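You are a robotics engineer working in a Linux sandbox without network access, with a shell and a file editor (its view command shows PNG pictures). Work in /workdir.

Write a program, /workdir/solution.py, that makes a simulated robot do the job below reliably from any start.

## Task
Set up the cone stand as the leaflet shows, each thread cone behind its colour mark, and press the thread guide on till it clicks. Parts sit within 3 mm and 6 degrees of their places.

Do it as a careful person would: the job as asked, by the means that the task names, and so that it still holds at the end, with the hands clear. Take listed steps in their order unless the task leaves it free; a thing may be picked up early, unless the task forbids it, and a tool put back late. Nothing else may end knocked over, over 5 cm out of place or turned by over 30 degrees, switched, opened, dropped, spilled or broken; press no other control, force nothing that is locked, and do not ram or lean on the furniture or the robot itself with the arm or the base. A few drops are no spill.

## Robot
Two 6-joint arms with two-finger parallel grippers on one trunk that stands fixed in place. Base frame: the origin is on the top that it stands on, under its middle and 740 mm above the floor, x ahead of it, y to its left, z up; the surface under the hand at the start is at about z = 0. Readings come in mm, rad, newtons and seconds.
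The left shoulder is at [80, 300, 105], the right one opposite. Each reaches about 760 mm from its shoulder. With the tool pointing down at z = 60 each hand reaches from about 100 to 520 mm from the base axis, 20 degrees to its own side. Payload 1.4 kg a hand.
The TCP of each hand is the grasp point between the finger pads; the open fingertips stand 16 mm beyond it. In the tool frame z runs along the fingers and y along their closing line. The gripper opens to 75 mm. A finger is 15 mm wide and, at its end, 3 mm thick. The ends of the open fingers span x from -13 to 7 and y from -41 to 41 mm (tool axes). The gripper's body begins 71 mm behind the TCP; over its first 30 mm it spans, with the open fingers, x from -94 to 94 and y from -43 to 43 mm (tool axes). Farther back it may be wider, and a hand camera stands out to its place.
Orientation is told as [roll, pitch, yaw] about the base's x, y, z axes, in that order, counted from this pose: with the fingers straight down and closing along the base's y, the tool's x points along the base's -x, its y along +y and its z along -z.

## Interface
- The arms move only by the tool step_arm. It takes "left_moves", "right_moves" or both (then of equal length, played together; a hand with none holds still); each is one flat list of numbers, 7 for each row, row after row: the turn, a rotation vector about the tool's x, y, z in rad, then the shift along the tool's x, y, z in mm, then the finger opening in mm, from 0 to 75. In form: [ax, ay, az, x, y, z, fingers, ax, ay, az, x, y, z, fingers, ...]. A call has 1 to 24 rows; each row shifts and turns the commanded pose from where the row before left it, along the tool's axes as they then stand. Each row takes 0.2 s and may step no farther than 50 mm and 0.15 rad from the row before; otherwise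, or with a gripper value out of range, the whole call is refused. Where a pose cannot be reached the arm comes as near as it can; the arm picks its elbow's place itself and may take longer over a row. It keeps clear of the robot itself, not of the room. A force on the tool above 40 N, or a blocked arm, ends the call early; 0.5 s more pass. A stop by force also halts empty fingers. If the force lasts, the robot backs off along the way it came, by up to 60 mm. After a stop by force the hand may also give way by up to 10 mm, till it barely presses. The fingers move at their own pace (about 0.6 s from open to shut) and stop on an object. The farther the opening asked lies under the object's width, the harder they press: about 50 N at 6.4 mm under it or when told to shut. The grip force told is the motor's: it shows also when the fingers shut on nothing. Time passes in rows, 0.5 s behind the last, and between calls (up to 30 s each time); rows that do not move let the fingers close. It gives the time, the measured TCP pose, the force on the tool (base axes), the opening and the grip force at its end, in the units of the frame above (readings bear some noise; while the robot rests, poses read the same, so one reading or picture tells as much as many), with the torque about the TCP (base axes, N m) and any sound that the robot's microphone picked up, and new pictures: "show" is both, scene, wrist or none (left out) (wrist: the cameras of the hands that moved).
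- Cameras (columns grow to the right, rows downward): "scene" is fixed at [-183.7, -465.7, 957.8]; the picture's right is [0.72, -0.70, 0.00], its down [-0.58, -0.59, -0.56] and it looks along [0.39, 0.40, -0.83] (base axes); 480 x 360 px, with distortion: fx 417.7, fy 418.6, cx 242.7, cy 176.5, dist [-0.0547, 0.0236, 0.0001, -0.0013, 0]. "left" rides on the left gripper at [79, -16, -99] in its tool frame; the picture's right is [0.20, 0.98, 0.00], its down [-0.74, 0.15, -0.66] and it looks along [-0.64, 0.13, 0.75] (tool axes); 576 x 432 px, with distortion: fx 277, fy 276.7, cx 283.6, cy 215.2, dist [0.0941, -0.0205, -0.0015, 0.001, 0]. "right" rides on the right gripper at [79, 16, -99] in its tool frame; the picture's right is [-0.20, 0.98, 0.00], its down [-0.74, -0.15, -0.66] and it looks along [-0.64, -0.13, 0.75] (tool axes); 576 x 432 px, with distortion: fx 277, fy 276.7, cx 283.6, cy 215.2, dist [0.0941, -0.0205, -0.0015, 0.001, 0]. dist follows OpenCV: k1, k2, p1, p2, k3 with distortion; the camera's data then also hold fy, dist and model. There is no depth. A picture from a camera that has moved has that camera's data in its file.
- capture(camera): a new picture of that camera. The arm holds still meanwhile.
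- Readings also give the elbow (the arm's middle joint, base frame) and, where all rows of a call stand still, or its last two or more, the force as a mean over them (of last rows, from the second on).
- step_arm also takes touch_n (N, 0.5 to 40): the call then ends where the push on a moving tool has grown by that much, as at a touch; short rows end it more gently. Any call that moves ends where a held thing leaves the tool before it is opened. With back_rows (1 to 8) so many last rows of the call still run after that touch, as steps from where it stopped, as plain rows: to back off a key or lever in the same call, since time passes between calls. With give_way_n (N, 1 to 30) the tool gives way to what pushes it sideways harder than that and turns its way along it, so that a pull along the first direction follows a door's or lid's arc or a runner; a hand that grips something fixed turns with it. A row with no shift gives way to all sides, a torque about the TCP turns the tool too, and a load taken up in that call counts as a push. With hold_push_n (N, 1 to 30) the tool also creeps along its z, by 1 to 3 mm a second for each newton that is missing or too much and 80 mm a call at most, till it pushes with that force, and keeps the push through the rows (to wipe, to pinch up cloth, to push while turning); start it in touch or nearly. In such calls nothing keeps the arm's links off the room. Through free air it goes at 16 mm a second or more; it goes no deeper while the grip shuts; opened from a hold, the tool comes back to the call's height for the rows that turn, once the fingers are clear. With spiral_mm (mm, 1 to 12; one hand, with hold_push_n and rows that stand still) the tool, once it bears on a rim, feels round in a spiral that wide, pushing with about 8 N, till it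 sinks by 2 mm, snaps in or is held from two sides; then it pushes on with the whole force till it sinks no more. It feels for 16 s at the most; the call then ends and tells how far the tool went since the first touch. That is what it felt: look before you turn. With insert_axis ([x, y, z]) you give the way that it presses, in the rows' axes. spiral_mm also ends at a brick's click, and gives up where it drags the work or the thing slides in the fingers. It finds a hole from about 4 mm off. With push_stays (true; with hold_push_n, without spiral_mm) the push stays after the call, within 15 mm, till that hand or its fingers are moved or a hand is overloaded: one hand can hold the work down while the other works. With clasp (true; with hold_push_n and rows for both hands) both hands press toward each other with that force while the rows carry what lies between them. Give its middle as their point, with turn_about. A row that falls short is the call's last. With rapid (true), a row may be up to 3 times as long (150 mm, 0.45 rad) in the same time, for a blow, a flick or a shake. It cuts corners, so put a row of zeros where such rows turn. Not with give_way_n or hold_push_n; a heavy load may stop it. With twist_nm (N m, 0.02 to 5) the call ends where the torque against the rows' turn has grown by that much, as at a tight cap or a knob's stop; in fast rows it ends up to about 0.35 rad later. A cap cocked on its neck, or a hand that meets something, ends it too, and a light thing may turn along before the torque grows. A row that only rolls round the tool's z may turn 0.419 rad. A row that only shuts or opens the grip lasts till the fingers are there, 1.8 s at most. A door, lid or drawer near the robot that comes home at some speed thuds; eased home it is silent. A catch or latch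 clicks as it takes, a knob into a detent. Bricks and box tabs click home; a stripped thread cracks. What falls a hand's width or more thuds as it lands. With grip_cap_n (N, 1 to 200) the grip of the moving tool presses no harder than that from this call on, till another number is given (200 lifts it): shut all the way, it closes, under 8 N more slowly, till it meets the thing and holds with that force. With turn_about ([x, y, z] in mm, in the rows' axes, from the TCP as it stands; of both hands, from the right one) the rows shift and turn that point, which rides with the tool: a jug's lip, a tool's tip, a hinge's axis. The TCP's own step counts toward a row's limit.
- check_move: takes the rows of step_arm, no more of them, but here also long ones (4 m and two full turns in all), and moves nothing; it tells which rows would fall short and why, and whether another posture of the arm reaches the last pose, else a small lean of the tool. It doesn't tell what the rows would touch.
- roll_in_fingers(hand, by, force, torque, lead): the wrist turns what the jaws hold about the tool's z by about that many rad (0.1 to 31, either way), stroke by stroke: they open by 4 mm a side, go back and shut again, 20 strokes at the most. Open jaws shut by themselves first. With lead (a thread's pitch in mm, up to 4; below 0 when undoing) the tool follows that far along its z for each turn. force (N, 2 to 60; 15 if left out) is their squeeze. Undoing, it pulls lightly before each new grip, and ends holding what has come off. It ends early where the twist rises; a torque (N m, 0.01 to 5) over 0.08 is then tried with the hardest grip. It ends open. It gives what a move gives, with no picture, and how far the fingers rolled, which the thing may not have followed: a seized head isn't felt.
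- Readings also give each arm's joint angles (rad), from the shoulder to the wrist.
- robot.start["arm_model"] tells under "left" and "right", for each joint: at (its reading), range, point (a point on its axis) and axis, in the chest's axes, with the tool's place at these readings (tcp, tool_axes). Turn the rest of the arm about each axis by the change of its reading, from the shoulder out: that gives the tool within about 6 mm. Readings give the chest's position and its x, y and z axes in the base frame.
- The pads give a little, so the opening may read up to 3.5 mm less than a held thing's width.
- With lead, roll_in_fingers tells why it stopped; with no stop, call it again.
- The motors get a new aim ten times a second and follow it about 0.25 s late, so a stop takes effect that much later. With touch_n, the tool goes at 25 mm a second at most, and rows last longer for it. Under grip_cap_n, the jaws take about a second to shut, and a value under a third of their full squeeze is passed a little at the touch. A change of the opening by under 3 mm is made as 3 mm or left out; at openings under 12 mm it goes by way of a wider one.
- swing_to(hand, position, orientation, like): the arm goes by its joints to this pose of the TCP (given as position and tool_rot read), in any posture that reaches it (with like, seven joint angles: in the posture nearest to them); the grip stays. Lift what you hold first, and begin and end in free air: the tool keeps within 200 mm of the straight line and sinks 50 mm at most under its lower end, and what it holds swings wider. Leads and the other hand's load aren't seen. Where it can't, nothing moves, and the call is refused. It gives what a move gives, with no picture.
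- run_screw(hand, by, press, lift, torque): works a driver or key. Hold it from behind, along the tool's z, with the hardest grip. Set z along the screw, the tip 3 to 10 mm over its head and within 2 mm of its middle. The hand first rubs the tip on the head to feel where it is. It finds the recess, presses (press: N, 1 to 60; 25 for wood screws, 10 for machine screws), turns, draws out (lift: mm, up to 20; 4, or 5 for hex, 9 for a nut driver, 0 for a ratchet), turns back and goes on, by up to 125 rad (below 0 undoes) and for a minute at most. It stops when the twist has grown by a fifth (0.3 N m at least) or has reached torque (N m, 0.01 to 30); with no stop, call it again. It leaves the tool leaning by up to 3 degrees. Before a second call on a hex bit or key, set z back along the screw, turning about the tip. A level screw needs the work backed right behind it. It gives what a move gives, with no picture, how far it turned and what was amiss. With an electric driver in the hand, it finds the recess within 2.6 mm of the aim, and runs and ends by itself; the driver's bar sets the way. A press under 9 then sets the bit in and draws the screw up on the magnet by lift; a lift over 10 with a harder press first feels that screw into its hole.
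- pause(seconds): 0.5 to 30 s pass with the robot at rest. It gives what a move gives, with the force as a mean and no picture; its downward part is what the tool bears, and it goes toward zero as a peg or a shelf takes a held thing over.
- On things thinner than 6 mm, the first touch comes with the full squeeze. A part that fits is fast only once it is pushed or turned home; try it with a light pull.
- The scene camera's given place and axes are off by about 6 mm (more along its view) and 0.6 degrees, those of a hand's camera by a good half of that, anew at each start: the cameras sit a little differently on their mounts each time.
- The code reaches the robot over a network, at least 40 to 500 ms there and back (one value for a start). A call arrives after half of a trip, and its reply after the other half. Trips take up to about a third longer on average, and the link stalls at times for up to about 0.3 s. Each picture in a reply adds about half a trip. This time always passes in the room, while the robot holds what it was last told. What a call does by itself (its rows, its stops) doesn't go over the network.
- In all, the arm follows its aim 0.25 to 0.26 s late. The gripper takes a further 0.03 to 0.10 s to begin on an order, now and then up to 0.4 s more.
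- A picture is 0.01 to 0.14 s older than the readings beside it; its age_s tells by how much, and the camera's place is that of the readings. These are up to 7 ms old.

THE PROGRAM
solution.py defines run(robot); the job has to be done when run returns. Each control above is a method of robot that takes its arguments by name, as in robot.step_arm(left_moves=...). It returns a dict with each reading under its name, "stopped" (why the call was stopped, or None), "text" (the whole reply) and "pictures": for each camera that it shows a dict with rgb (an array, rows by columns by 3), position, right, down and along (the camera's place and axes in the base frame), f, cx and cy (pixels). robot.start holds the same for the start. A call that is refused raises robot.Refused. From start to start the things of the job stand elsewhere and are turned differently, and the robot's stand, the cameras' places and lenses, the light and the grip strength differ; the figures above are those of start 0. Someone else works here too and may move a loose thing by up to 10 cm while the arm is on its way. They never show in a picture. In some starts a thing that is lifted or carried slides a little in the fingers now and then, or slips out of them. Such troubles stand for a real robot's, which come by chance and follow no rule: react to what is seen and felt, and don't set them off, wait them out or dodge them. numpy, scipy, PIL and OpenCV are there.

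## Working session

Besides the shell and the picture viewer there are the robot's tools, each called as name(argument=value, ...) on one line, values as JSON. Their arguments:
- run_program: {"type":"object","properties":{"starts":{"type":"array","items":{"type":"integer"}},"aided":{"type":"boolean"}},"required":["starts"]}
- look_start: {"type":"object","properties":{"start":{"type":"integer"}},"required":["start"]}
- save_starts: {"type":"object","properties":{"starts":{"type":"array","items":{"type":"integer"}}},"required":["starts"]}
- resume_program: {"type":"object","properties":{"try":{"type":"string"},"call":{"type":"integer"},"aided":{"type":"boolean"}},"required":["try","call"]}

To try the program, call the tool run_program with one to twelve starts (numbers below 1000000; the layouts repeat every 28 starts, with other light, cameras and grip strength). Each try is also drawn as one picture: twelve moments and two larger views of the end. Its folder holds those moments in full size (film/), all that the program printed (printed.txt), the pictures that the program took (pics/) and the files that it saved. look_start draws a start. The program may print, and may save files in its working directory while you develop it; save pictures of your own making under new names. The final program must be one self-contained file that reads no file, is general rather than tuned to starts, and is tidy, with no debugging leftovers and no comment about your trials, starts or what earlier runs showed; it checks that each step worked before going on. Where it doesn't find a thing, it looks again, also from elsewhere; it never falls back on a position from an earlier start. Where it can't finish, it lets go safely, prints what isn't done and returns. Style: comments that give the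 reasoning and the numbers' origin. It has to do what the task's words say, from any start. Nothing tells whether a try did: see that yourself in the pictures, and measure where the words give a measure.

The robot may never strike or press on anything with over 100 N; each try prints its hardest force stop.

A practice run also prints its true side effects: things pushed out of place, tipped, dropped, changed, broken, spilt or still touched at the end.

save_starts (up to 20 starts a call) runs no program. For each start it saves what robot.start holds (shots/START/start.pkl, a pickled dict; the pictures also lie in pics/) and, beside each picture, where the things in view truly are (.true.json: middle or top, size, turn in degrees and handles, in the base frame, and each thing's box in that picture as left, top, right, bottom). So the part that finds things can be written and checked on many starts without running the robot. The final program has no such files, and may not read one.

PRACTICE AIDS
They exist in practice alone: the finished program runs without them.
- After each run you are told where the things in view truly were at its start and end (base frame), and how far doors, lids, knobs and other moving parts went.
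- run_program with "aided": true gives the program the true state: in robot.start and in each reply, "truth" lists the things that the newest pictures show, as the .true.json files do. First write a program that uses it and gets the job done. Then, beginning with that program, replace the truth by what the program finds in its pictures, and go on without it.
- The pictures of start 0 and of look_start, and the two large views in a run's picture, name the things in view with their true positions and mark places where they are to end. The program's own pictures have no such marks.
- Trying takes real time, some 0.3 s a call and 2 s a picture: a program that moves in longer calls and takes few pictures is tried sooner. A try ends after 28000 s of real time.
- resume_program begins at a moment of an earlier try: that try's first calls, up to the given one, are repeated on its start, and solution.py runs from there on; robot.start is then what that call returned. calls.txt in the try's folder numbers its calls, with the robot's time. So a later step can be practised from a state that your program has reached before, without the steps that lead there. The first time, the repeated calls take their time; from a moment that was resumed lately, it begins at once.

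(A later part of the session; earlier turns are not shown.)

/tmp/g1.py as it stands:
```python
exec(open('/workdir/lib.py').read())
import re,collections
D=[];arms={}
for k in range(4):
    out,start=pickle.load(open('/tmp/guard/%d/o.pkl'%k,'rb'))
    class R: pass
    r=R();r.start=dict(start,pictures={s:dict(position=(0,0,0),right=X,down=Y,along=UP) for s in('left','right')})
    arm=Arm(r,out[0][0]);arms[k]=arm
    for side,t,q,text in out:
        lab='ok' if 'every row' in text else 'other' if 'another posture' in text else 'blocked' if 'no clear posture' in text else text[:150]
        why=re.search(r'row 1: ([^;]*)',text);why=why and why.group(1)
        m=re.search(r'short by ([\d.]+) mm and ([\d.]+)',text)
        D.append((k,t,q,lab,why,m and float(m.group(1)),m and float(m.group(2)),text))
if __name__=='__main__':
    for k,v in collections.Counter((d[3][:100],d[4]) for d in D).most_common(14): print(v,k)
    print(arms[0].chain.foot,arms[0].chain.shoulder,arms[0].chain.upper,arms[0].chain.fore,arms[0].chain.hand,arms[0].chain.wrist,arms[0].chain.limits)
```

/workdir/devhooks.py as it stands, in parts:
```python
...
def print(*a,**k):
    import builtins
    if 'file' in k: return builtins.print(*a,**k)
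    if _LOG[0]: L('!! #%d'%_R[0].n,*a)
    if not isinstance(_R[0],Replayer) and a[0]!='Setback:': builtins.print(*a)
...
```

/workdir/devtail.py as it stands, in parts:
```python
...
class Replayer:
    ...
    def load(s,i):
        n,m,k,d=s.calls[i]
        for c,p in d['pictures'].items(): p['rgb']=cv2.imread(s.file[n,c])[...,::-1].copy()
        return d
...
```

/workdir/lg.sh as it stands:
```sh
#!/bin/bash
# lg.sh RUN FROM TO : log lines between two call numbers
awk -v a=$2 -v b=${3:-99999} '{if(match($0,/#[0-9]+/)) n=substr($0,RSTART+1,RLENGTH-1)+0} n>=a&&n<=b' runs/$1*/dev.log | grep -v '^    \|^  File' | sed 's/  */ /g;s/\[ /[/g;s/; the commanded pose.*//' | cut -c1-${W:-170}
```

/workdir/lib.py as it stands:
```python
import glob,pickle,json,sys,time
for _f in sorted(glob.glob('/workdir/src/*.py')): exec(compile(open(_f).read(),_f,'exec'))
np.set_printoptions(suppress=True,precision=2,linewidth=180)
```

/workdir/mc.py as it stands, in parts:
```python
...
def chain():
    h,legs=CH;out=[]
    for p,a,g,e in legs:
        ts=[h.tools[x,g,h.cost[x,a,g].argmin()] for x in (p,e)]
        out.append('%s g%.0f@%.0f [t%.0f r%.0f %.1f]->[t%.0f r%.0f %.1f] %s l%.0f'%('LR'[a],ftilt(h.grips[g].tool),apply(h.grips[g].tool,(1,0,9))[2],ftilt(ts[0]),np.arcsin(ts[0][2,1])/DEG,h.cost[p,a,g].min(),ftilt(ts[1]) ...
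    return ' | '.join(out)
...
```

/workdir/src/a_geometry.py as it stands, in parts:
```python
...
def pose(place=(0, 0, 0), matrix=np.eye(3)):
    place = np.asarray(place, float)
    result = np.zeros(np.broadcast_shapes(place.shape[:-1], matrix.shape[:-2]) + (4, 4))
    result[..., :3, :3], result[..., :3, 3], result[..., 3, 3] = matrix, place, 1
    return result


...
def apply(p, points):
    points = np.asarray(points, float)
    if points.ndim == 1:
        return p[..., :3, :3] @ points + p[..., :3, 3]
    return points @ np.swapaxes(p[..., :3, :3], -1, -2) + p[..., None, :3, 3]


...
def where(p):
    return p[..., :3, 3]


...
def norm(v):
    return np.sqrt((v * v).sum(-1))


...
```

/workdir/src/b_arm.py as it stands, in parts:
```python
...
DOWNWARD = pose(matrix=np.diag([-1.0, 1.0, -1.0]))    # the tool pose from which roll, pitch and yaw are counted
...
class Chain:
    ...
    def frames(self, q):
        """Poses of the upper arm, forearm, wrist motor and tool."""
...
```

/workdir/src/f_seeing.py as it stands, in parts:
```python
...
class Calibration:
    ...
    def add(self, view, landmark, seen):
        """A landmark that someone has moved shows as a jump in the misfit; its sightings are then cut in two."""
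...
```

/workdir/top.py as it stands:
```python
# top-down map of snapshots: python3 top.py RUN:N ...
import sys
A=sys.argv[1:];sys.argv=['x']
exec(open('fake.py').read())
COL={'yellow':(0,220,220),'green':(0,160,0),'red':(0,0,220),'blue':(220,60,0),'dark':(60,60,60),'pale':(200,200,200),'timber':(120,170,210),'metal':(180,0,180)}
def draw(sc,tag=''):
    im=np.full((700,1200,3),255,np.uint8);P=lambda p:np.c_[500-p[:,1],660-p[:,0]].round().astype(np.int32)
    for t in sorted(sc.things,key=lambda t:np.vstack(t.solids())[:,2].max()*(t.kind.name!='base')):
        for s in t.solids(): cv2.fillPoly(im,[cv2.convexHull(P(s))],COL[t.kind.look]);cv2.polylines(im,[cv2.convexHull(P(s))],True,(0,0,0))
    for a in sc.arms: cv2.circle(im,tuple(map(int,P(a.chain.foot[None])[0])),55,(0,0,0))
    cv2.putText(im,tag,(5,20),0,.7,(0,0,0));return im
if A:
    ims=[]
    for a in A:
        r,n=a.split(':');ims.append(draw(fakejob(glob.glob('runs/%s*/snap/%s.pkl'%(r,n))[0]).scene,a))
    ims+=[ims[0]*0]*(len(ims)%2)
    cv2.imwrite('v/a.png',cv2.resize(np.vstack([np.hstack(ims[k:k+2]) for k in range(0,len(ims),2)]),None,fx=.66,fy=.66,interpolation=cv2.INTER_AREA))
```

View /workdir/v/a.png

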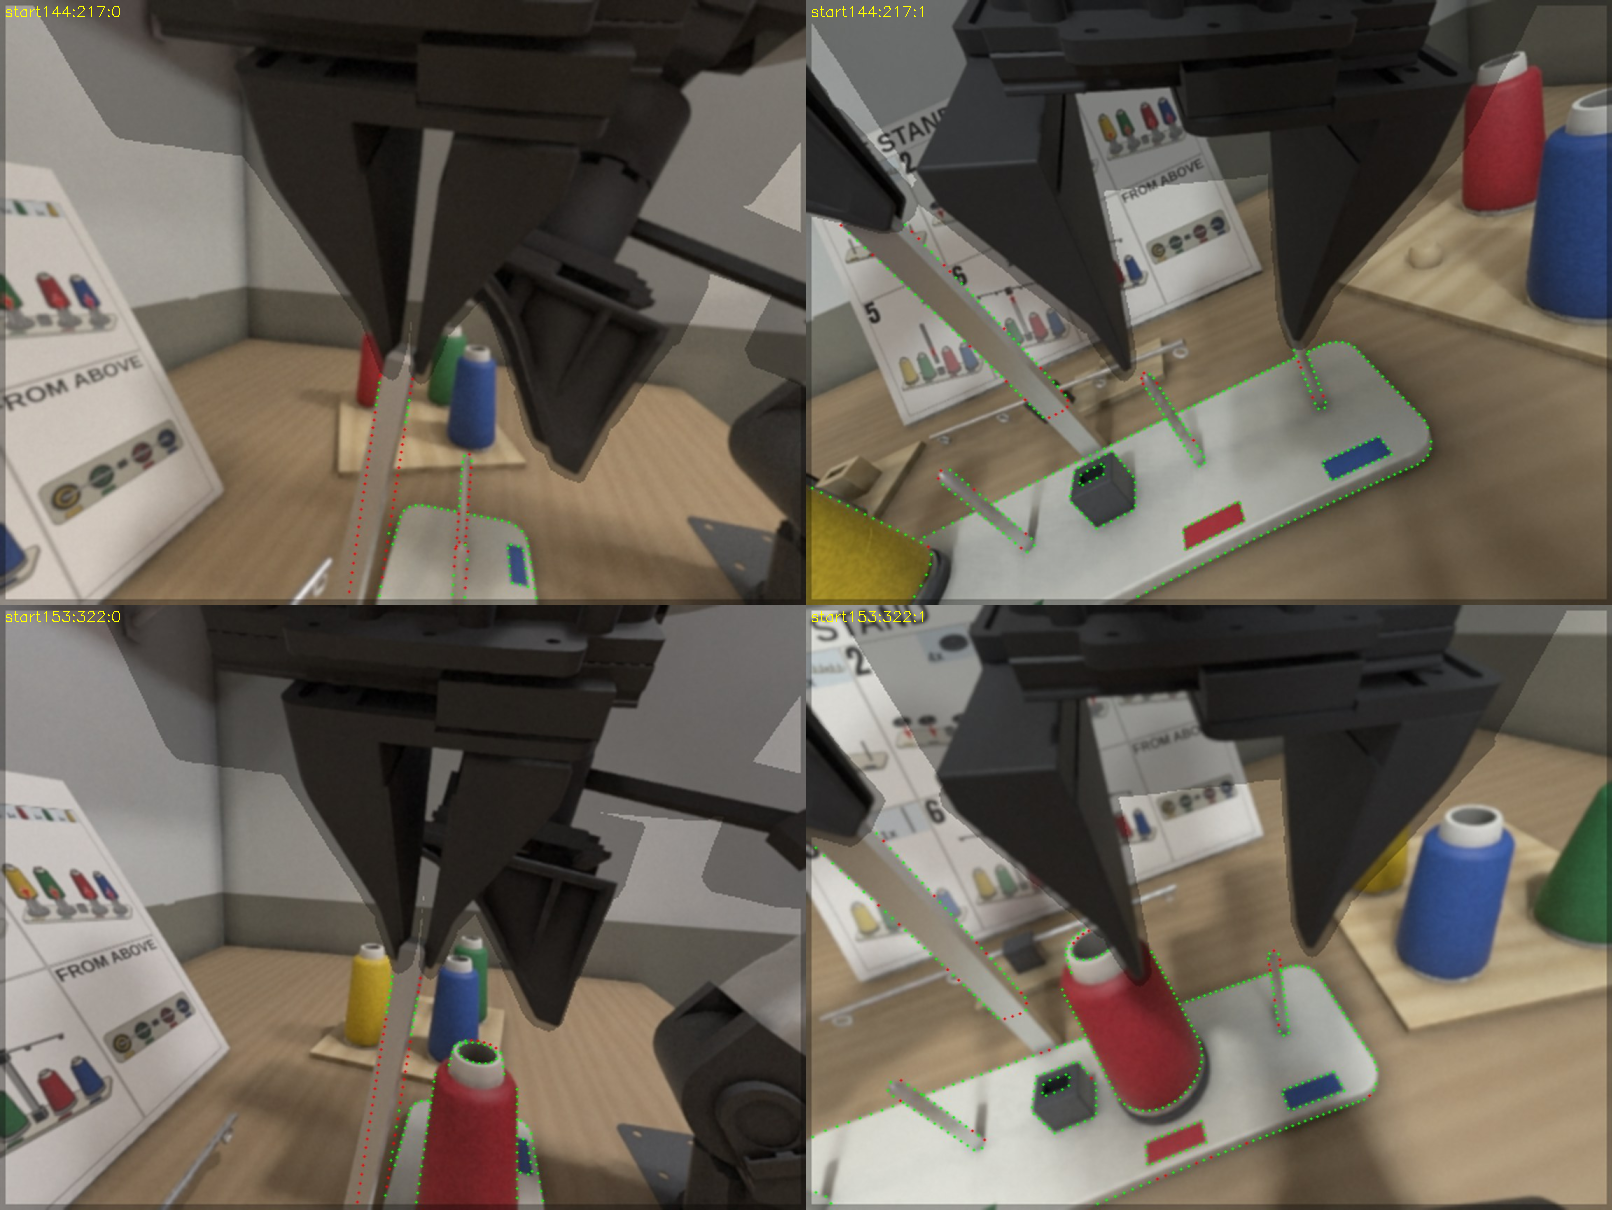

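```bash
cd /workdir; ls runs | cut -d_ -f1 | uniq -c | tail -14 | tr '\n' ' '; echo; grep -H "SLIPFIT\|left the tool" runs/0{19,20,21,22,24,25,27}_*/dev.log | grep -v "pad\| w 4[89]\| w 5[01]" | sed 's/  */ /g;s/runs.//;s/.dev.log//;s/base d[^|]*|//;s/_start/:/' | cut -c1-170
```

```text
      1 017       1 018       1 019       1 020       1 021       1 022       6 023      12 024      12 025      11 026      11 027      12 028       1 029       4 030 
024:11: see #574 v1 guide d[ 0.6 -0.3 0.9] 2.9deg s0.46 n41 at [ 337.3 -138.8 46.3] SLIPFIT
024:13: #437 r 24r [ 330.2 -467.6 153.5] F [-2.4, 1.5, -1.2] w 29.2 0.1 stopped in row 11 (right hand): the held thing left the tool; the commanded pose is now the measur
024:13:!! #437 Setback: the right arm stopped in row 11 (right hand): the held thing left the tool; the commanded pose is now the measured one
024:22: see #236 v2  holder d[-0.2 0.1 0.2] 0.1deg s0.60 n42 rel [132.3 -0.4 98.1] [-0.2 -0.1] SLIPFIT
024:22: see #306 v2  holder d[0.4 2.7 0.6] 21.7deg s0.82 n38 rel [-53.3 1.3 81.3] [18.4 8.7] SLIPFIT
024:22: see #350 v2  holder d[-1.2 0.8 0.5] 13.2deg s0.73 n34 rel [-52.7 0. 79.8] [7.3 9.2] SLIPFIT
024:22: see #453 v2  holder d[-0.7 0.2 2.7] 1.1deg s0.55 n27 rel [-131.8 -1. 77.8] [0.9 0.1] SLIPFIT
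024:4: #175 l 6r [347.5 244.8 35. ] F [-0.6, 0.1, -1.3] w 47.8 4.5 stopped in row 1 (left hand): the held thing left the tool; the commanded pose is now the measured one
024:4: see #242 v2  holder d[-0.7 0.6 0.1] 1.2deg s0.80 n47 rel [128.6 -2.5 109.7] [0.7 0.7] SLIPFIT
024:4: see #247 v2  holder d[ 0.4 -0.3 -0.1] 0.7deg s0.56 n34 rel [133.9 -0. 96.2] [-0.6 -0.5] SLIPFIT
024:4: see #449 v2  cone d[ 22. -4.1 -24.3] 17.4deg s0.91 n159 rel [65.6 28.3 83.1] [ -3.2 -17.3] SLIPFIT
024:4: #623 l 7r [169.5 -37.2 82.4] F [0.5, -1.1, 0.9] w 0.0 33.7 stopped in row 7 (left hand): the held thing left the tool; the commanded pose is now the measured one
024:4:!! #623 Setback: the left arm stopped in row 7 (left hand): the held thing left the tool; the commanded pose is now the measured one
024:4: see #753 v1 guide d[-0.4 -3.3 4.9] 5.6deg s0.41 n35 at [169.2 -6.7 51.1] SLIPFIT
024:5: #77 r 6r [265.7 163. 45.5] F [-0.5, 0.3, -1.7] w 47.8 5.4 stopped in row 1 (right hand): the held thing left the tool; the commanded pose is now the measured one
024:5: see #292 v2  holder d[ 0.2 -0.2 0.1] 1.0deg s0.59 n35 rel [130.8 0.2 109.5] [ 0.3 -1.1] SLIPFIT
024:6: #147 l 6r [219.6 111.6 32.2] F [-0.9, -0.8, -2.0] w 58.9 0.1 stopped in row 1 (left hand): the held thing left the tool; the commanded pose is now the measured one
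024:6:!! #147 Setback: the left arm stopped in row 1 (left hand): the held thing left the tool; the commanded pose is now the measured one
024:6: see #609 v1 guide d[-1.2 -3.5 -5.9] 8.6deg s0.43 n39 at [ 341.7 -198. 37. ] FAIL SLIPFIT
024:6: see #612 v1 guide d[3.7 1.5 4.7] 5.8deg s0.44 n42 at [ 346.7 -193. 47.6] FAIL SLIPFIT
024:7: #118 r 6r [248.4 138.2 43.6] F [-0.4, 0.3, -3.3] w 46.6 5.0 stopped in row 1 (right hand): the held thing left the tool; the commanded pose is now the measured one
024:7: #153 l 6r [258.2 203.3 31.3] F [-0.4, 0.6, -2.4] w 47.6 4.6 stopped in row 1 (left hand): the held thing left the tool; the commanded pose is now the measured one
024:7: see #237 v2  holder d[-0.7 0.5 1.6] 1.9deg s0.57 n38 rel [130.7 -0.9 112. ] [-0.1 -2.4] SLIPFIT
024:9: see #348 v2  holder d[ 0.4 -1. 1.4] 0.5deg s0.57 n24 rel [-52.2 0.8 114. ] [ 0.3 -0.1] SLIPFIT
024:9: see #386 v2  holder d[-0. 0.1 0.1] 2.7deg s0.59 n48 rel [-132.7 0.7 107.4] [3.2 0.2] SLIPFIT
024:9: see #400 v2  holder d[-1.7 4.2 1.2] 16.0deg s0.59 n46 rel [-131.3 0.1 81.4] [14. 2.8] FAIL SLIPFIT
024:9: see #404 v1 holder d[-1. 1.2 -2.6] 2.9deg s0.43 n25 at [177.9 6. 96.2] SLIPFIT
024:9: see #468 v2  holder d[-1.1 -0.3 1.4] 1.4deg s0.70 n40 rel [-131.9 -3.5 111.4] [-0.3 -0.6] SLIPFIT
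024:9: see #478 v2  holder d[ 0.7 2.1 -3.2] 4.4deg s0.42 n27 rel [-133.1 0.8 69.6] [-1.5 -4.1] SLIPFIT
024:9: see #605 v2  cone d[ 0.2 -0.6 -7.6] 0.4deg s0.68 n112 rel [134.4 -0.2 100.7] [-0.4 0.3] SLIPFIT
024:9: see #645 v3  mast d[ 2. -7.8 -0.9] 4.0deg s0.57 n103 rel [ 7.1 0.3 51.1] [-3.4 -0.3] FAIL SLIPFIT
025:120:!! #114 Setback: the left arm stopped in row 2 (left hand): the held thing left the tool; the commanded pose is now the measured one
025:120: see #314 v2  holder d[-0.3 0.3 0.3] 0.1deg s0.57 n31 rel [-54.1 0.4 73.6] [-0.2 0.1] SLIPFIT
025:120: see #569 v2  guide d[-8.4 -4.5 6.1] 15.0deg s0.71 n95 rel [ 3.3 2.5 206.4] [-7.6 4.3] SLIPFIT
025:126: see #301 v2  holder d[ 0.1 -0.3 -0.4] 0.3deg s0.54 n29 rel [-52.2 -1.8 97.4] [0. 0.6] SLIPFIT
025:128: #432 r 24r [ 362.1 -421.2 178. ] F [0.2, 0.2, -0.1] w 10.8 0.0 stopped in row 12 (right hand): the held thing left the tool; the commanded pose is now the measur
025:128:!! #432 Setback: the right arm stopped in row 12 (right hand): the held thing left the tool; the commanded pose is now the measured one
025:129: #151 l 6r [224.7 258.2 26.2] F [-0.5, -0.4, -0.2] w 47.8 4.8 stopped in row 1 (left hand): the held thing left the tool; the commanded pose is now the measured o
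025:129: see #346 v2  holder d[ 0.1 -0.2 0. ] 0.5deg s0.56 n33 rel [-53.3 0.2 71.6] [-0.8 -0.1] SLIPFIT
025:131: see #351 v2  holder d[0.8 0. 0.1] 1.4deg s0.59 n40 rel [-54.2 0.1 96.5] [-0.5 -1.3] SLIPFIT
025:133:!! #152 Setback: the left arm stopped in row 3 (left hand): the held thing left the tool; the commanded pose is now the measured one
025:133:!! #154 Setback: the left arm stopped in row 1 (left hand): the held thing left the tool; the commanded pose is now the measured one
025:138:!! #115 Setback: the right arm stopped in row 3 (right hand): the held thing left the tool; the commanded pose is now the measured one
025:138:!! #120 Setback: the right arm stopped in row 21 (right hand): the held thing left the tool; the commanded pose is now the measured one
025:138: see #269 v2  holder d[ 0.2 -0. -0.1] 0.4deg s0.58 n39 rel [131.9 2.8 110. ] [ 0.6 -0.7] SLIPFIT
025:138: see #273 v2  holder d[-0. -0. -0.1] 0.3deg s0.56 n38 rel [133.5 -0.4 98.3] [0.3 0.2] SLIPFIT
025:138: see #449 v2  cone d[ 0.2 0.1 -0.2] 0.1deg s0.59 n94 rel [-52.9 -0.8 105.9] [-0.3 0.2] SLIPFIT
027:168: see #440 v1 cone d[ -4. 2. -17.8] 0.7deg s0.97 n114 at [ 306.5 -428.5 17.7] SLIPFIT
027:173: see #332 v2  holder d[-0.3 -0.6 -0.6] 4.1deg s0.50 n22 rel [-53.2 -1.7 95.1] [-3.8 1.5] SLIPFIT
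027:173: see #338 v2  holder d[0.2 0.2 0.3] 1.1deg s0.46 n14 rel [-53.1 -1.2 69.1] [0.6 0.9] SLIPFIT
027:175: see #245 v2  holder d[-0.4 0.6 0.6] 0.8deg s0.58 n36 rel [130.7 -0.5 107.7] [ 0.9 -0.7] SLIPFIT
027:177: see #246 v2  holder d[-2.8 0.8 1.2] 1.8deg s0.51 n32 rel [128.5 -2.3 110.2] [0.5 1.7] SLIPFIT
027:177: see #252 v2  holder d[ 0.1 -0.1 0.2] 0.9deg s0.55 n34 rel [133.3 0.1 95.4] [-0.3 -0.7] SLIPFIT
027:177: see #257 v2  holder d[-0. 0. 0.2] 0.9deg s0.58 n37 rel [131.5 1.1 70.5] [-0.3 -0.6] SLIPFIT
027:177: see #322 v2  holder d[0.1 0.2 0.3] 1.0deg s0.54 n33 rel [-52.4 -1.1 96.2] [-0.6 -0.7] SLIPFIT
027:177: see #327 v2  holder d[-0.7 -0.2 -0. ] 1.0deg s0.55 n30 rel [-53.8 0.1 70.3] [0. 1.3] SLIPFIT
027:177: see #513 v1 cone d[ -1.3 1.8 -15. ] 0.7deg s0.95 n111 at [ 297. -385.9 22.2] SLIPFIT
027:179: see #348 v2  holder d[-0.5 -0.2 0.2] 0.9deg s0.57 n30 rel [-131.6 0.3 70.9] [-0.6 0.6] SLIPFIT
027:180: see #354 v2  holder d[-0.2 -0.7 -0.2] 1.2deg s0.54 n38 rel [-131.4 0.7 72.8] [-0.9 1. ] SLIPFIT
```

```bash
cd /workdir; for a in "147 250 400" "140 275 380"; do set -- $a; echo "=== $1"; W=200 ./lg.sh 028_start$1 $2 $3; grep "truth" runs/028_start$1/dev.log | grep -o "flat mast [^;]*" | uniq | tr '\n' ' '; echo; done; python3 top.py 028_start147:275 028_start140:364 2>&1 | tail -2; ls runs/028_start147/snap runs/028_start140/snap | tr '\n' ' '
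```

```text
=== 147
 grip #250 13.4 34.6
DROP mast at [345. -148. 269.]
 #253 r 3r [341. -141.9 315.4] F [-0.3, -0.8, -0.5] w 29.5 0.0 heard: thud
!! #255 Setback: drill
stock #278 5 views 26s missing []
== #278 739s mast [339. -90. 16.] -> [0. 0. 12.] right cost 9.0 tilt 15 RELAY [170. -205. 18.] 1.3s
 see #282 v1 mast d[-3.3 1. 1.1] 0.7deg s0.67 n84 at [336. -89.5 17.5] 
 appr #286 short 0.0 miss [-0.3 -0.4 -0.5] [-0. 0. 0.3] F [-2.6, -2.4, -0.1]
 grip #287 7.0 46.9
 grip #288 7.0 46.3
!! #288 Setback: the fingers did not shut on the mast
stock #313 5 views 1s missing []
== #313 860s mast [334. -92. 23.] -> [0. 0. 12.] right cost 9.7 tilt 10 RELAY [170. -177. 18.] 1.1s
 see #316 v1 mast d[-1.8 1.6 1.6] 1.7deg s0.65 n97 at [332.5 -90.8 24.4] 
 appr #321 short 0.0 miss [0.1 -0.5 -1.5] [-0.2 0.1 0.1] F [2.0, 2.2, 0.7]
 sink #322 4.4 of 8.0 F [0.5, 0.8, 1.8]
 grip #323 7.3 41.9
 grip #324 7.3 41.9
!! #324 Setback: the fingers did not shut on the mast
stock #348 5 views 1s missing []
== #348 949s mast [333. -91. 17.] -> [0. 0. 12.] right cost 10.6 tilt 3 RELAY [170. -185. 17.] 1.8s
 see #352 v1 mast d[-4.3 -0.2 -1.7] 0.5deg s0.65 n126 at [328.3 -91.4 15.4] 
 appr #356 short 0.0 miss [0.6 -0.6 0.4] [0.1 -0. -0. ] F [-0.2, 1.0, 1.3]
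 sink #357 0.7 of 8.0 F [0.9, 1.6, 5.6]
 grip #358 7.5 45.5
 grip #359 7.5 45.6
!! #359 Setback: the fingers did not shut on the mast
stock #382 5 views 1s missing []
== #382 1041s mast [331. -88. 14.] -> [0. 0. 12.] right cost 13.0 tilt 13 RELAY [170. -177. 18.] 0.8s
 see #385 v1 mast d[-0.3 1.7 -0.9] 0.6deg s0.67 n110 at [330.2 -86.2 13.5] 
 appr #389 short 0.0 miss [-0.2 0.6 0.3] [-0.1 0.1 -0.1] F [-1.2, -1.8, -0.8]
 sink #390 0.4 of 8.0 F [0.1, 0.2, 4.8]
 grip #391 7.3 41.0
 grip #392 7.3 41.2
!! #392 Setback: the fingers did not shut on the mast
flat mast [406  50 106] l0 flat mast [345  15  18] l92 flat mast [341  13  18] l92 flat mast [337  13  18] l92 flat mast [339  13  18] l92 flat mast [335  14  18] l92 flat mast [332  14  18] l92 flat mast [331  14  18] l92 flat mast [327  15  18] l92 flat mast [330  13  18] l92 flat mast [335  13  18] l92 
=== 140
 #275 r 3r [231.3 -15.5 310.7] F [1.5, 0.9, 1.8] w 23.2 0.0 heard: thud
!! #277 Setback: drill
stock #302 7 views 62s missing ['mast']
stock #321 13 views 50s missing ['mast']
stock #364 28 views 26s missing []
 NO ROUTE ['yellow thread cone', 'red thread cone', 'blue thread cone']
!! #364 Setback: no mast is to be seen that can be brought to its place
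stock #379 3 views 1s missing []
 NO ROUTE ['yellow thread cone', 'red thread cone', 'blue thread cone']
GIVEN UP mast
limit reached
real 1460 s cpu 231 s calls 379
flat mast [319 193 106] l0 flat mast [318 194 106] l0 flat mast [310 -14  33] l107 
                                             ~~~~~~~~~~~~~~~~~~~~~~~~~~~~~~~~~~~~~~~^^^
IndexError: list index out of range
runs/028_start140/snap: 138.pkl 163.pkl 188.pkl 220.pkl 259.pkl 364.pkl 379.pkl 59.pkl 96.pkl  runs/028_start147/snap: 100.pkl 138.pkl 164.pkl 199.pkl 235.pkl 278.pkl 313.pkl 348.pkl 382.pkl 416.pkl 449.pkl 484.pkl 509.pkl 547.pkl 587.pkl 623.pkl 64.pkl 662.pkl 688.pkl 
```

```bash
cd /workdir; cat /tmp/why.py; OMP_NUM_THREADS=1 python3 /tmp/why.py 028_start140:364:mast; python3 top.py 028_start140:364 028_start147:278
```

```text
import sys
A=sys.argv[1:];sys.argv=['x']
exec(open('mc.py').read());chains()
for a in A:
    r,n,name=a.split(':');job=fakejob(glob.glob('runs/%s*/snap/%s.pkl'%(r,n))[0]);sc=job.scene
    t=[t for t in sc.things if name in t.kind.name and t.seat is None][0];seat=sc.stand.place@pose((0,0,12) if name=='mast' else (54,0,20))
    for flip in range(1+(name=='mast')):
        if flip: t.place=t.place@about(X,np.pi,196*UP)
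        h=Holds(sc,t,np.array([t.place,seat]));r=np.isfinite(h.cost[0]).sum((1,2));h.check(0,0);h.check(0,1);t0=time.time();leg=sc.route(t,seat)
        L(a,where(t.place).round(),apply(t.place,100*UP).round(),'roll %.0f'%(np.arcsin(t.place[2,0])/DEG),'reach',r,'clear',np.isfinite(h.cost[0]).sum((1,2)),leg and chain(),'%.1fs'%(time.time()-t0))
028_start140:364:mast [274. -27.  34.] [363.   8.   4.] roll 0 reach [12 11] clear [3 1] None 1.0s
028_start140:364:mast [448.  41. -25.] [359.   6.   5.] roll 0 reach [41  2] clear [4 0] None 0.8s
```

View /workdir/v/a.png

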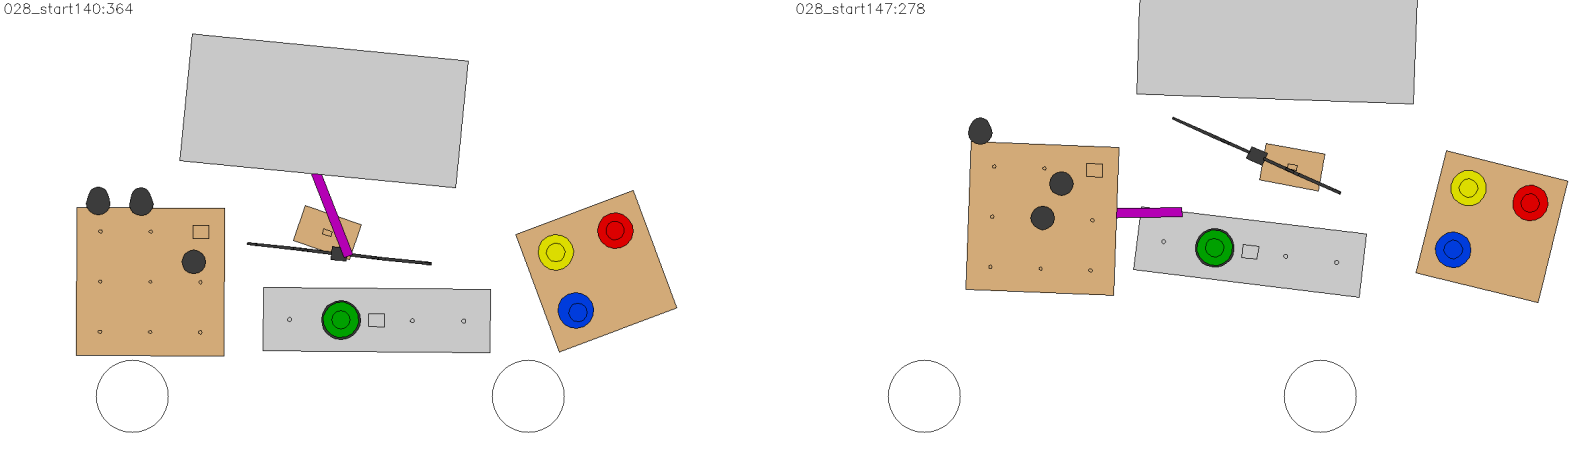

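```bash
cd /workdir; cat > /tmp/g5.py <<'E'
exec(open('/tmp/g1.py').read().split("if __name__")[0])
from scipy.optimize import minimize
np.set_printoptions(suppress=True,precision=1,linewidth=200)
D=[d for d in D if d[3]=='ok' or (d[3]=='blocked' and 'body' in d[4])]
y=np.array([d[3]=='ok' for d in D]);S=np.array([arms[d[0]].sign for d in D])
T=np.array([d[1] for d in D]);Q=np.array([d[2] for d in D])
E=np.array([where(arms[d[0]].chain.frames(d[2])[1]) for d in D]);SH=np.array([where(arms[d[0]].chain.frames(d[2])[0]) for d in D])
M=np.stack([S*0+1,S,S*0+1],1)
def seg(P,a,b):
    a=a[...,None,:];b=b[...,None,:];t=np.clip(((P-a)*(b-a)).sum(-1)/((b-a)**2).sum(-1),0,1);return norm(P-a-t[...,None]*(b-a))
def model(p,n):
    sp=p[:4*n].reshape(n,4);r=p[4*n:]
    P=((T[:,None,:3,:3]@(sp[None,:,:3]*M[:,None])[...,None])[...,0]+T[:,None,:3,3])
    Pm=P*M[:,None]
    g=[seg(Pm,np.array([r[0],300,0]),np.array([r[0],300,r[1]]))-r[2],seg(Pm,np.array([r[3],-r[10],r[4]]),np.array([r[3],r[10],r[4]]))-r[5],seg(Pm,np.array([r[6],0,0]),np.array([r[6],0,r[7]]))-r[8],seg(P,SH,E)-r[9]]
    return np.array(g)-sp[:,3]
def loss(p,n,s):
    g=model(p,n);g=-2*np.log(np.exp(-np.clip(g,-100,100)/2).sum((0,2)));z=np.clip(np.where(y,g,-g)/s,-30,30);l=np.log1p(np.exp(-z));return (4*l/(4+l)).sum()+1e-3*((p-p0)**2).sum()
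body=[50,100,55,-20,10,50,-20,600,20,35,350]
for sp in ([(0,0,0,35),(-44,0,-75,55),(-44,0,-160,40),(80,-16,-100,25)],[(0,25,0,20),(0,-25,0,20),(-44,0,-75,55),(-44,0,-160,40),(80,-16,-100,25)],[(0,25,0,20),(0,-25,0,20),(-70,30,-75,30),(-70,-30,-75,30),(-10,30,-65,30),(-10,-30,-65,30),(-44,0,-160,40),(80,-16,-100,25)]):
    n=len(sp);p0=p=np.r_[np.ravel(sp),body].astype(float)
    for s in (8,4): p=minimize(loss,p,(n,s),method='L-BFGS-B',options=dict(maxiter=60,eps=1e-3)).x
    g=model(p,n).min(2);m=g.min(0);print(p[:4*n].reshape(n,4),p[4*n:],'wrong ok',(y&(m<0)).sum(),(y&(m<-10)).sum(),'wrong blocked',(~y&(m>0)).sum(),(~y&(m>10)).sum(),np.bincount(g.argmin(0)[~y]))
E
time OMP_NUM_THREADS=1 python3 /tmp/g5.py
```

```text
[[ -20.7   -0.7  -26.5   53.2]
 [ -41.4    1.1  -69.    71.2]
 [ -58.9   -5.8 -156.3   39.3]
 [  85.4  -17.9 -104.    16.4]] [ 44.5  88.1  78.5  -7.7  13.1  51.2 -35.8 600.   22.8  32.6 379.9] wrong ok 63 23 wrong blocked 62 25 [392 186 108  23]
[[   4.4   31.7   -3.9   18.2]
 [  -6.6  -42.2   -2.4   15.3]
 [ -43.5    1.   -71.8   75.2]
 [ -63.1   -4.5 -154.1   44.9]
 [  85.6  -17.9 -103.7   20.3]] [ 45.6  90.9  72.6  -6.9   4.2  52.8 -35.6 600.   19.2  29.3 378.4] wrong ok 59 20 wrong blocked 52 22 [381 167 127  34]
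[[  -3.    26.6   -1.4   23.6]
 [  -9.2  -47.    -4.3   13.6]
 [ -73.    39.3  -63.6   32.7]
 [ -78.   -34.8  -50.7   27.6]
 [ -21.8   34.4  -58.9   38.2]
 [ -13.9  -46.7  -62.9   28. ]
 [ -57.1    3.8 -138.5   53.9]
 [  86.2  -17.  -104.5   19.4]] [ 43.1  88.7  74.8  -4.3  10.9  45.7 -32.5 600.   21.1  30.4 378.3] wrong ok 57 17 wrong blocked 49 22 [383 157 134  35]
real	1m16.158s
user	1m9.901s
sys	0m6.223s
```

```bash
cd /workdir; cat > /tmp/g6.py <<'E'
exec(open('/workdir/lib.py').read())
B=np.array([(-21, 0, -26, 53), (-41, 0, -69, 71), (85, 0, -104, 22)],float)
def berth(T,sign):
    p=apply(T,B[:,:3]);y=300*sign
    foot=norm(p-np.clip(p,(45,y,0),(45,y,88)))-78
    beam=norm(p-np.clip(p,(-8,-380,13),(-8,380,13)))-51
    return (np.minimum(foot,beam)-B[:,3]).min(-1)
rows=[]
for f in sorted(glob.glob('/workdir/runs/02[4578]*/calls.pkl')):
    h=open(f,'rb')
    try:
        while 1:
            n,m,k,d=pickle.load(h)
            if m!='step_arm': continue
            s='left' if 'left_moves' in k else 'right'
            T=pose(d[s+'_position'],Rotation.from_euler('xyz',d[s+'_tool_rot']).as_matrix())@DOWNWARD
            rows.append((f.split('/')[-2],n,berth(T,1 if s=='left' else -1),'meet the robot' in d['text'],'grip_cap_n' in k,d[s+'_position'],d[s+'_opening']))
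    except EOFError: pass
b=np.array([r[2] for r in rows]);m=np.array([r[3] for r in rows]);g=np.array([r[4] for r in rows])
for lo,hi in ((-99,-20),(-20,-10),(-10,-5),(-5,0),(0,5),(5,10),(10,20),(20,30),(30,999)):
    k=(b>=lo)&(b<hi);print(lo,hi,k.sum(),'meet',(k&m).sum(),'grips',(k&g).sum())
seen=set()
for r in rows:
    if r[4] and r[2]<12 and (r[0],r[1]-1) not in seen: print(r[0],r[1],'%.0f'%r[2],r[5],r[6]);seen.add((r[0],r[1]))
print([(r[0][2:],r[1],round(r[2])) for r in rows if r[3] and r[2]>5])
E
OMP_NUM_THREADS=1 python3 /tmp/g6.py
```

```text
-99 -20 95 meet 49 grips 0
-20 -10 47 meet 28 grips 0
-10 -5 55 meet 25 grips 2
-5 0 43 meet 1 grips 8
0 5 72 meet 0 grips 3
5 10 71 meet 7 grips 4
10 20 280 meet 3 grips 16
20 30 329 meet 0 grips 30
30 999 19945 meet 0 grips 801
024_start0 104 -9 [170.6, 354.8, 33.1] 49.6
024_start0 146 -2 [171.9, 272.2, 31.9] 50.0
024_start0 221 4 [242.7, 268.4, 40.8] 32.0
025_start128 148 4 [223.5, 252.6, 30.2] 48.0
025_start129 150 -5 [224.7, 258.1, 26.3] 48.4
025_start130 121 -6 [224.5, 228.2, 28.5] 49.3
025_start130 147 0 [224.8, 302.8, 27.7] 49.6
027_start168 67 12 [169.9, 359.9, 31.7] 48.4
027_start168 158 -3 [172.6, 273.3, 31.7] 49.0
027_start168 234 6 [243.5, 268.2, 40.2] 31.9
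028_start140 67 -2 [172.5, 272.5, 32.0] 50.2
028_start146 68 7 [191.7, 260.0, 32.4] 46.6
028_start147 173 -4 [230.7, 307.2, 30.9] 31.7
[('4_start0', 514, 5), ('5_start129', 538, 14), ('5_start130', 107, 9), ('5_start131', 115, 5), ('7_start181', 518, 8), ('8_start149', 501, 17), ('8_start151', 95, 15), ('8_start153', 220, 8), ('8_start153', 395, 8), ('8_start154', 846, 10)]
```

```bash
cd /workdir; cat fake.py | head -60; cat mc.py | head -60; W=200 ./lg.sh 028_start140 136 165;  W=200 ./lg.sh 028_start149 186 300
```

```text
# runs the job's logic on a perfect robot, from a snapshot
exec(open("/workdir/lib.py").read())
exec(open('/workdir/devtail.py').read())
_LOG[0]=sys.stdout;_CFG.update(dir='/workdir/v/ov',nodump=1)
class Fake(Replayer):
    def __init__(s): s.n=0;s.start=None;s.rows=0
    def step_arm(s,**k):
        s.n+=1;r=dict(stopped=None,clock=s.rows*.2)
        for a in s.job.arms:
            p,w=a.reading,a.width
            for row in np.reshape(k.get(a.side+'_moves',[]),(-1,7)): p=nudged(p,row[:6]);w=row[6];s.rows+=1
            if 'grip_cap_n' in k and a.side+'_moves' in k: w=s.want
            elif a.load: w=a.width
            r.update({a.side+'_position':where(p),a.side+'_tool_rot':Rotation.from_matrix((p@inverse(DOWNWARD))[:3,:3]).as_euler('xyz'),a.side+'_opening':w,a.side+'_gripper_force':20.*bool(a.load),a.side+'_force':[0,0,0]})
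        return r
def fakejob(f):
    R=_R[0]=Fake();job=R.job=restore(R,f);job.eyes.picture=lambda arm:job.scene.update();job.eyes.fills=lambda *a:True
    job.eyes.measure=lambda v,t,*a:(job.scene.update(),setattr(t,'place',shifted(t.place,max(0,-np.vstack(t.solids())[:,2].min())*UP)),t)[2];job.eyes.search=lambda *a,**k:None
    return job
_pick=Job.pick
def pick(self,arm,thing,grip,tool): _R[0].want=thing.kind.shut or grip.width;_pick(self,arm,thing,grip,tool)
Job.pick=pick
Arm.press=lambda self,done:setattr(self,'heard','snap')
_L=L
def L(*a):
    if not ' '.join(map(str,a[:2])).startswith(('  appr','  sink','  grip','  watcher True')): _L(*a)
if __name__=='__main__' and sys.argv[0]=='fake.py':
  for run in sys.argv[1:]:
    f=min(glob.glob('/workdir/runs/%s*/snap/*.pkl'%run),key=lambda f:int(f.split('/')[-1][:-4]));job=fakejob(f);L(run)
    for k in range(4):
        try: job.work();job.leave();break
        except Trouble as t: L('!!',t)
    L(job.report())
import sys
ARGS=sys.argv[1:];sys.argv=['x']
exec(open('fake.py').read())
def snaps(d): return sorted(glob.glob(d+'/snap/*.pkl'),key=lambda f:int(f.split('/')[-1][:-4]))
def stage(d,name):
    out=[]
    for f in snaps(d):
        s=pickle.load(open(f,'rb'))
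        if any(a['load'] is not None for a in s['arms']): continue
        n=sum(x[2] is not None for x in s['things']);k={'pad':(0,4),'holder':(4,8),'cone':(8,12),'mast':(12,13),'guide':(13,14)}[name]
        if k[0]<=n<k[1]: out.append(f)
    return out
def scatter(rs,name,stance,dirs,wide=90):
  while 1:
    fs=stage(dirs[rs.integers(len(dirs))],name)
    if not fs: continue
    f=fs[rs.integers(len(fs))];job=fakejob(f);sc=job.scene;seats=job.open_seats()
    pairs=[(t,s) for s in seats for t in sc.of(s.kind) if t.seat is None]
    if not pairs: continue
    t,seat=pairs[rs.integers(len(pairs))];u=rs.uniform()
    for k in range(30):
        p=(where(t.place)*u+where(seat.place)*(1-u)+rs.normal(size=3)*wide)*(1,1,0)
        st=t.kind.stances[stance] if stance<len(t.kind.stances) else about(X,np.pi,42*UP)
        place=shifted(about(UP,rs.uniform(0,6.3))@st,p)
        if -30<p[0]<650 and Obstacles(sc.fixtures([t])+sc.walls).gap([apply(place,s)[None] for s in t.kind.solids])[0]>0:
            t.place=place;return f,job,t,seat
DIRS=sorted(glob.glob('/workdir/runs/024_*'))
if ARGS and ARGS[0]=='route':
    name,stance,n=ARGS[1],int(ARGS[2]),int(ARGS[3]);rs=np.random.default_rng(1);bad=[];costs=[];t0=time.time()
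    for k in range(n):
        f,job,t,seat=scatter(rs,name,stance,DIRS);leg=job.scene.route(t,seat.place)
        if leg: costs.append(leg.cost)
        else:
            h=Holds(job.scene,t,np.array([t.place,seat.place]));r=np.isfinite(h.cost[0]).sum();h.check(0,0);h.check(0,1)
            near=min(((Obstacles(x.solids()).gap([s[None] for s in t.solids()])[0],x.kind.name) for x in job.scene.things if x is not t))
            bad.append('%s %s ax%.0f reach %d clear %d near %.0f %s'%(f.split('start')[1].replace('/snap','')[:-4],apply(t.place,t.kind.middle)[:2].round(),np.arctan2(*t.place[1::-1,2 if stance or name=='mast' else 0])/DEG,r,np.isfinite(h.cost[0]).sum(),*near))
    L(name,stance,'no route',len(bad),'of',n,'costs',np.percentile(costs,(25,50,75,95)).round(),'%.1fs each'%((time.time()-t0)/n))
    for b in bad[:int(ARGS[4]) if ARGS[4:] else 12]: L('   ',b)
def chains():
    src=open('/workdir/src/e_plans.py').read();i=src.index('class Holds');exec(src[i:].replace('_, a, g, end = legs[0]','_, a, g, end = legs[0];CH[:]=[self,legs]'),globals())
CH=[]
def ftilt(t): return np.arctan2(-t[2,0],-t[2,2])/DEG
def chain():
    h,legs=CH;out=[]
    for p,a,g,e in legs:
        ts=[h.tools[x,g,h.cost[x,a,g].argmin()] for x in (p,e)]
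        out.append('%s g%.0f@%.0f [t%.0f r%.0f %.1f]->[t%.0f r%.0f %.1f] %s l%.0f'%('LR'[a],ftilt(h.grips[g].tool),apply(h.grips[g].tool,(1,0,9))[2],ftilt(ts[0]),np.arcsin(ts[0][2,1])/DEG,h.cost[p,a,g].min(),ftilt(ts[1]),np.arcsin(ts[1][2,1])/DEG,h.cost[e,a,g].min(),apply(h.places[e],h.kind.middle)[:2].round(),lean_of(h.places[e])/DEG))
    return ' | '.join(out)
if ARGS and ARGS[0]=='chain':
    chains();name,stance,n=ARGS[1],int(ARGS[2]),int(ARGS[3]);rs=np.random.default_rng(1)
    for k in range(n):
        f,job,t,seat=scatter(rs,name,stance,DIRS);leg=job.scene.route(t,seat.place)
        L(apply(t.place,t.kind.middle)[:2].round(),'ax%.0f'%(np.arctan2(*t.place[1::-1,2])/DEG),leg and chain())
stock #138 6 views 4s missing []
== #138 402s cone holder [350. 76. 16.] -> [-54. 0. 20.] left cost 16.2 tilt 41 RELAY [438. 337. 28.] 0.3s
 way left none 0.0s
!! #141 Setback: no clear way for the left hand
stock #163 6 views 1s missing []
== #163 488s cone holder [350. 76. 15.] -> [-54. 0. 20.] right cost 13.1 tilt 17 RELAY [320. -181. 25.] 3.5s
 see #190 v1 holder d[-0.8 -0.9 -0.2] 2.1deg s0.38 n17 at [446.7 307.9 4.6] FAIL
!! #190 Setback: the cone holder is not where it was
 GONE cone holder [448. 309. 5.] cone holder [444.5 307.6 3. ] y-13.5 l56.7 s0.37 n28
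stock #209 5 views 4s missing []
== #209 596s cone holder [422. 38. 18.] -> [-54. 0. 20.] left cost 20.4 tilt 9 RELAY [110. -120. 25.] 7.6s
 see #216 v1 holder d[-0.9 -0.2 -0.5] 1.6deg s0.85 n46 at [421.1 38. 17.8] 
 appr #221 short 0.0 miss [0.8 0.1 -0.3] [0.1 -0.2 0.1] F [1.5, -2.6, 2.5]
 grip #222 31.3 27.1
 grip #223 31.3 27.6
 see #225 v1 holder d[0.3 0.9 -1. ] 2.1deg s0.83 n42 at [422.2 40. 57.8] 
 way left none 0.0s
!! #225 Setback: no clear way for the left hand
 see #228 v1 holder d[0.7 0.2 -0.8] 0.9deg s0.89 n44 at [423. 40.2 57.1] 
 appr #234 short 0.0 miss [-0.2 -0.7 -0.3] [-0.1 -0.1 -0.1] F [0.2, -0.2, 0.1]
 sink #236 10.3 of 17.7 F [-2.1, 1.0, -0.1]
 set down #239 [170. 269. 24.]
 see #240 v1 holder d[1.1 -2.4 0.6] 2.4deg s0.90 n53 at [159.2 248.7 19.4] 
== #240 684s cone holder [159. 249. 19.] -> [-54. 0. 20.] left cost 7.0 tilt 39 RELAY [138. -23. 37.] 0.8s
 see #244 v1 holder d[-1.5 -0.6 -1.3] 0.6deg s0.70 n32 at [157.7 248.1 18.1] 
 appr #248 short 0.0 miss [0.3 0.5 0.2] [-0.1 -0.2 -0. ] F [0.5, 2.0, 0.0]
 grip #249 30.0 27.6
 grip #250 30.0 27.9
 see #252 v1 holder d[-0.8 0.4 0.3] 1.0deg s0.83 n40 at [158.5 248.8 57.3] 
 appr #258 short 0.0 miss [0.3 -0.1 -0.6] [0. -0.1 0.1] F [-0.4, -0.1, 0.2]
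 sink #260 9.2 of 17.4 F [0.0, 0.1, 5.0]
 set down #263 [138. -23. 36.]
 see #264 v1 holder d[1.1 -0.7 -0.6] 2.5deg s0.78 n36 at [144.4 -45.5 0.3] 
== #264 734s cone holder [144. -45. 0.] -> [54. 0. 20.] right cost 0.0 tilt 9 0.1s
 see #271 v1 holder d[-1.8 0.7 0.2] 0.2deg s0.00 n0 at [142.5 -44.7 0.5] FAIL
!! #271 Setback: the cone holder is not where it was
 GONE cone holder [144. -45. 0.] cone holder [152.9 -46.1 -4.3] y-75.1 l3.0 s0.13 n12
stock #294 6 views 1s missing []
== #294 833s cone holder [430. 289. 22.] -> [-54. 0. 20.] left cost 8.5 tilt 42 RELAY [138. 7. 37.] 1.2s
 see #300 v1 holder d[1.8 -1.4 0.1] 1.6deg s0.59 n33 at [431.8 287.8 22. ] 
```

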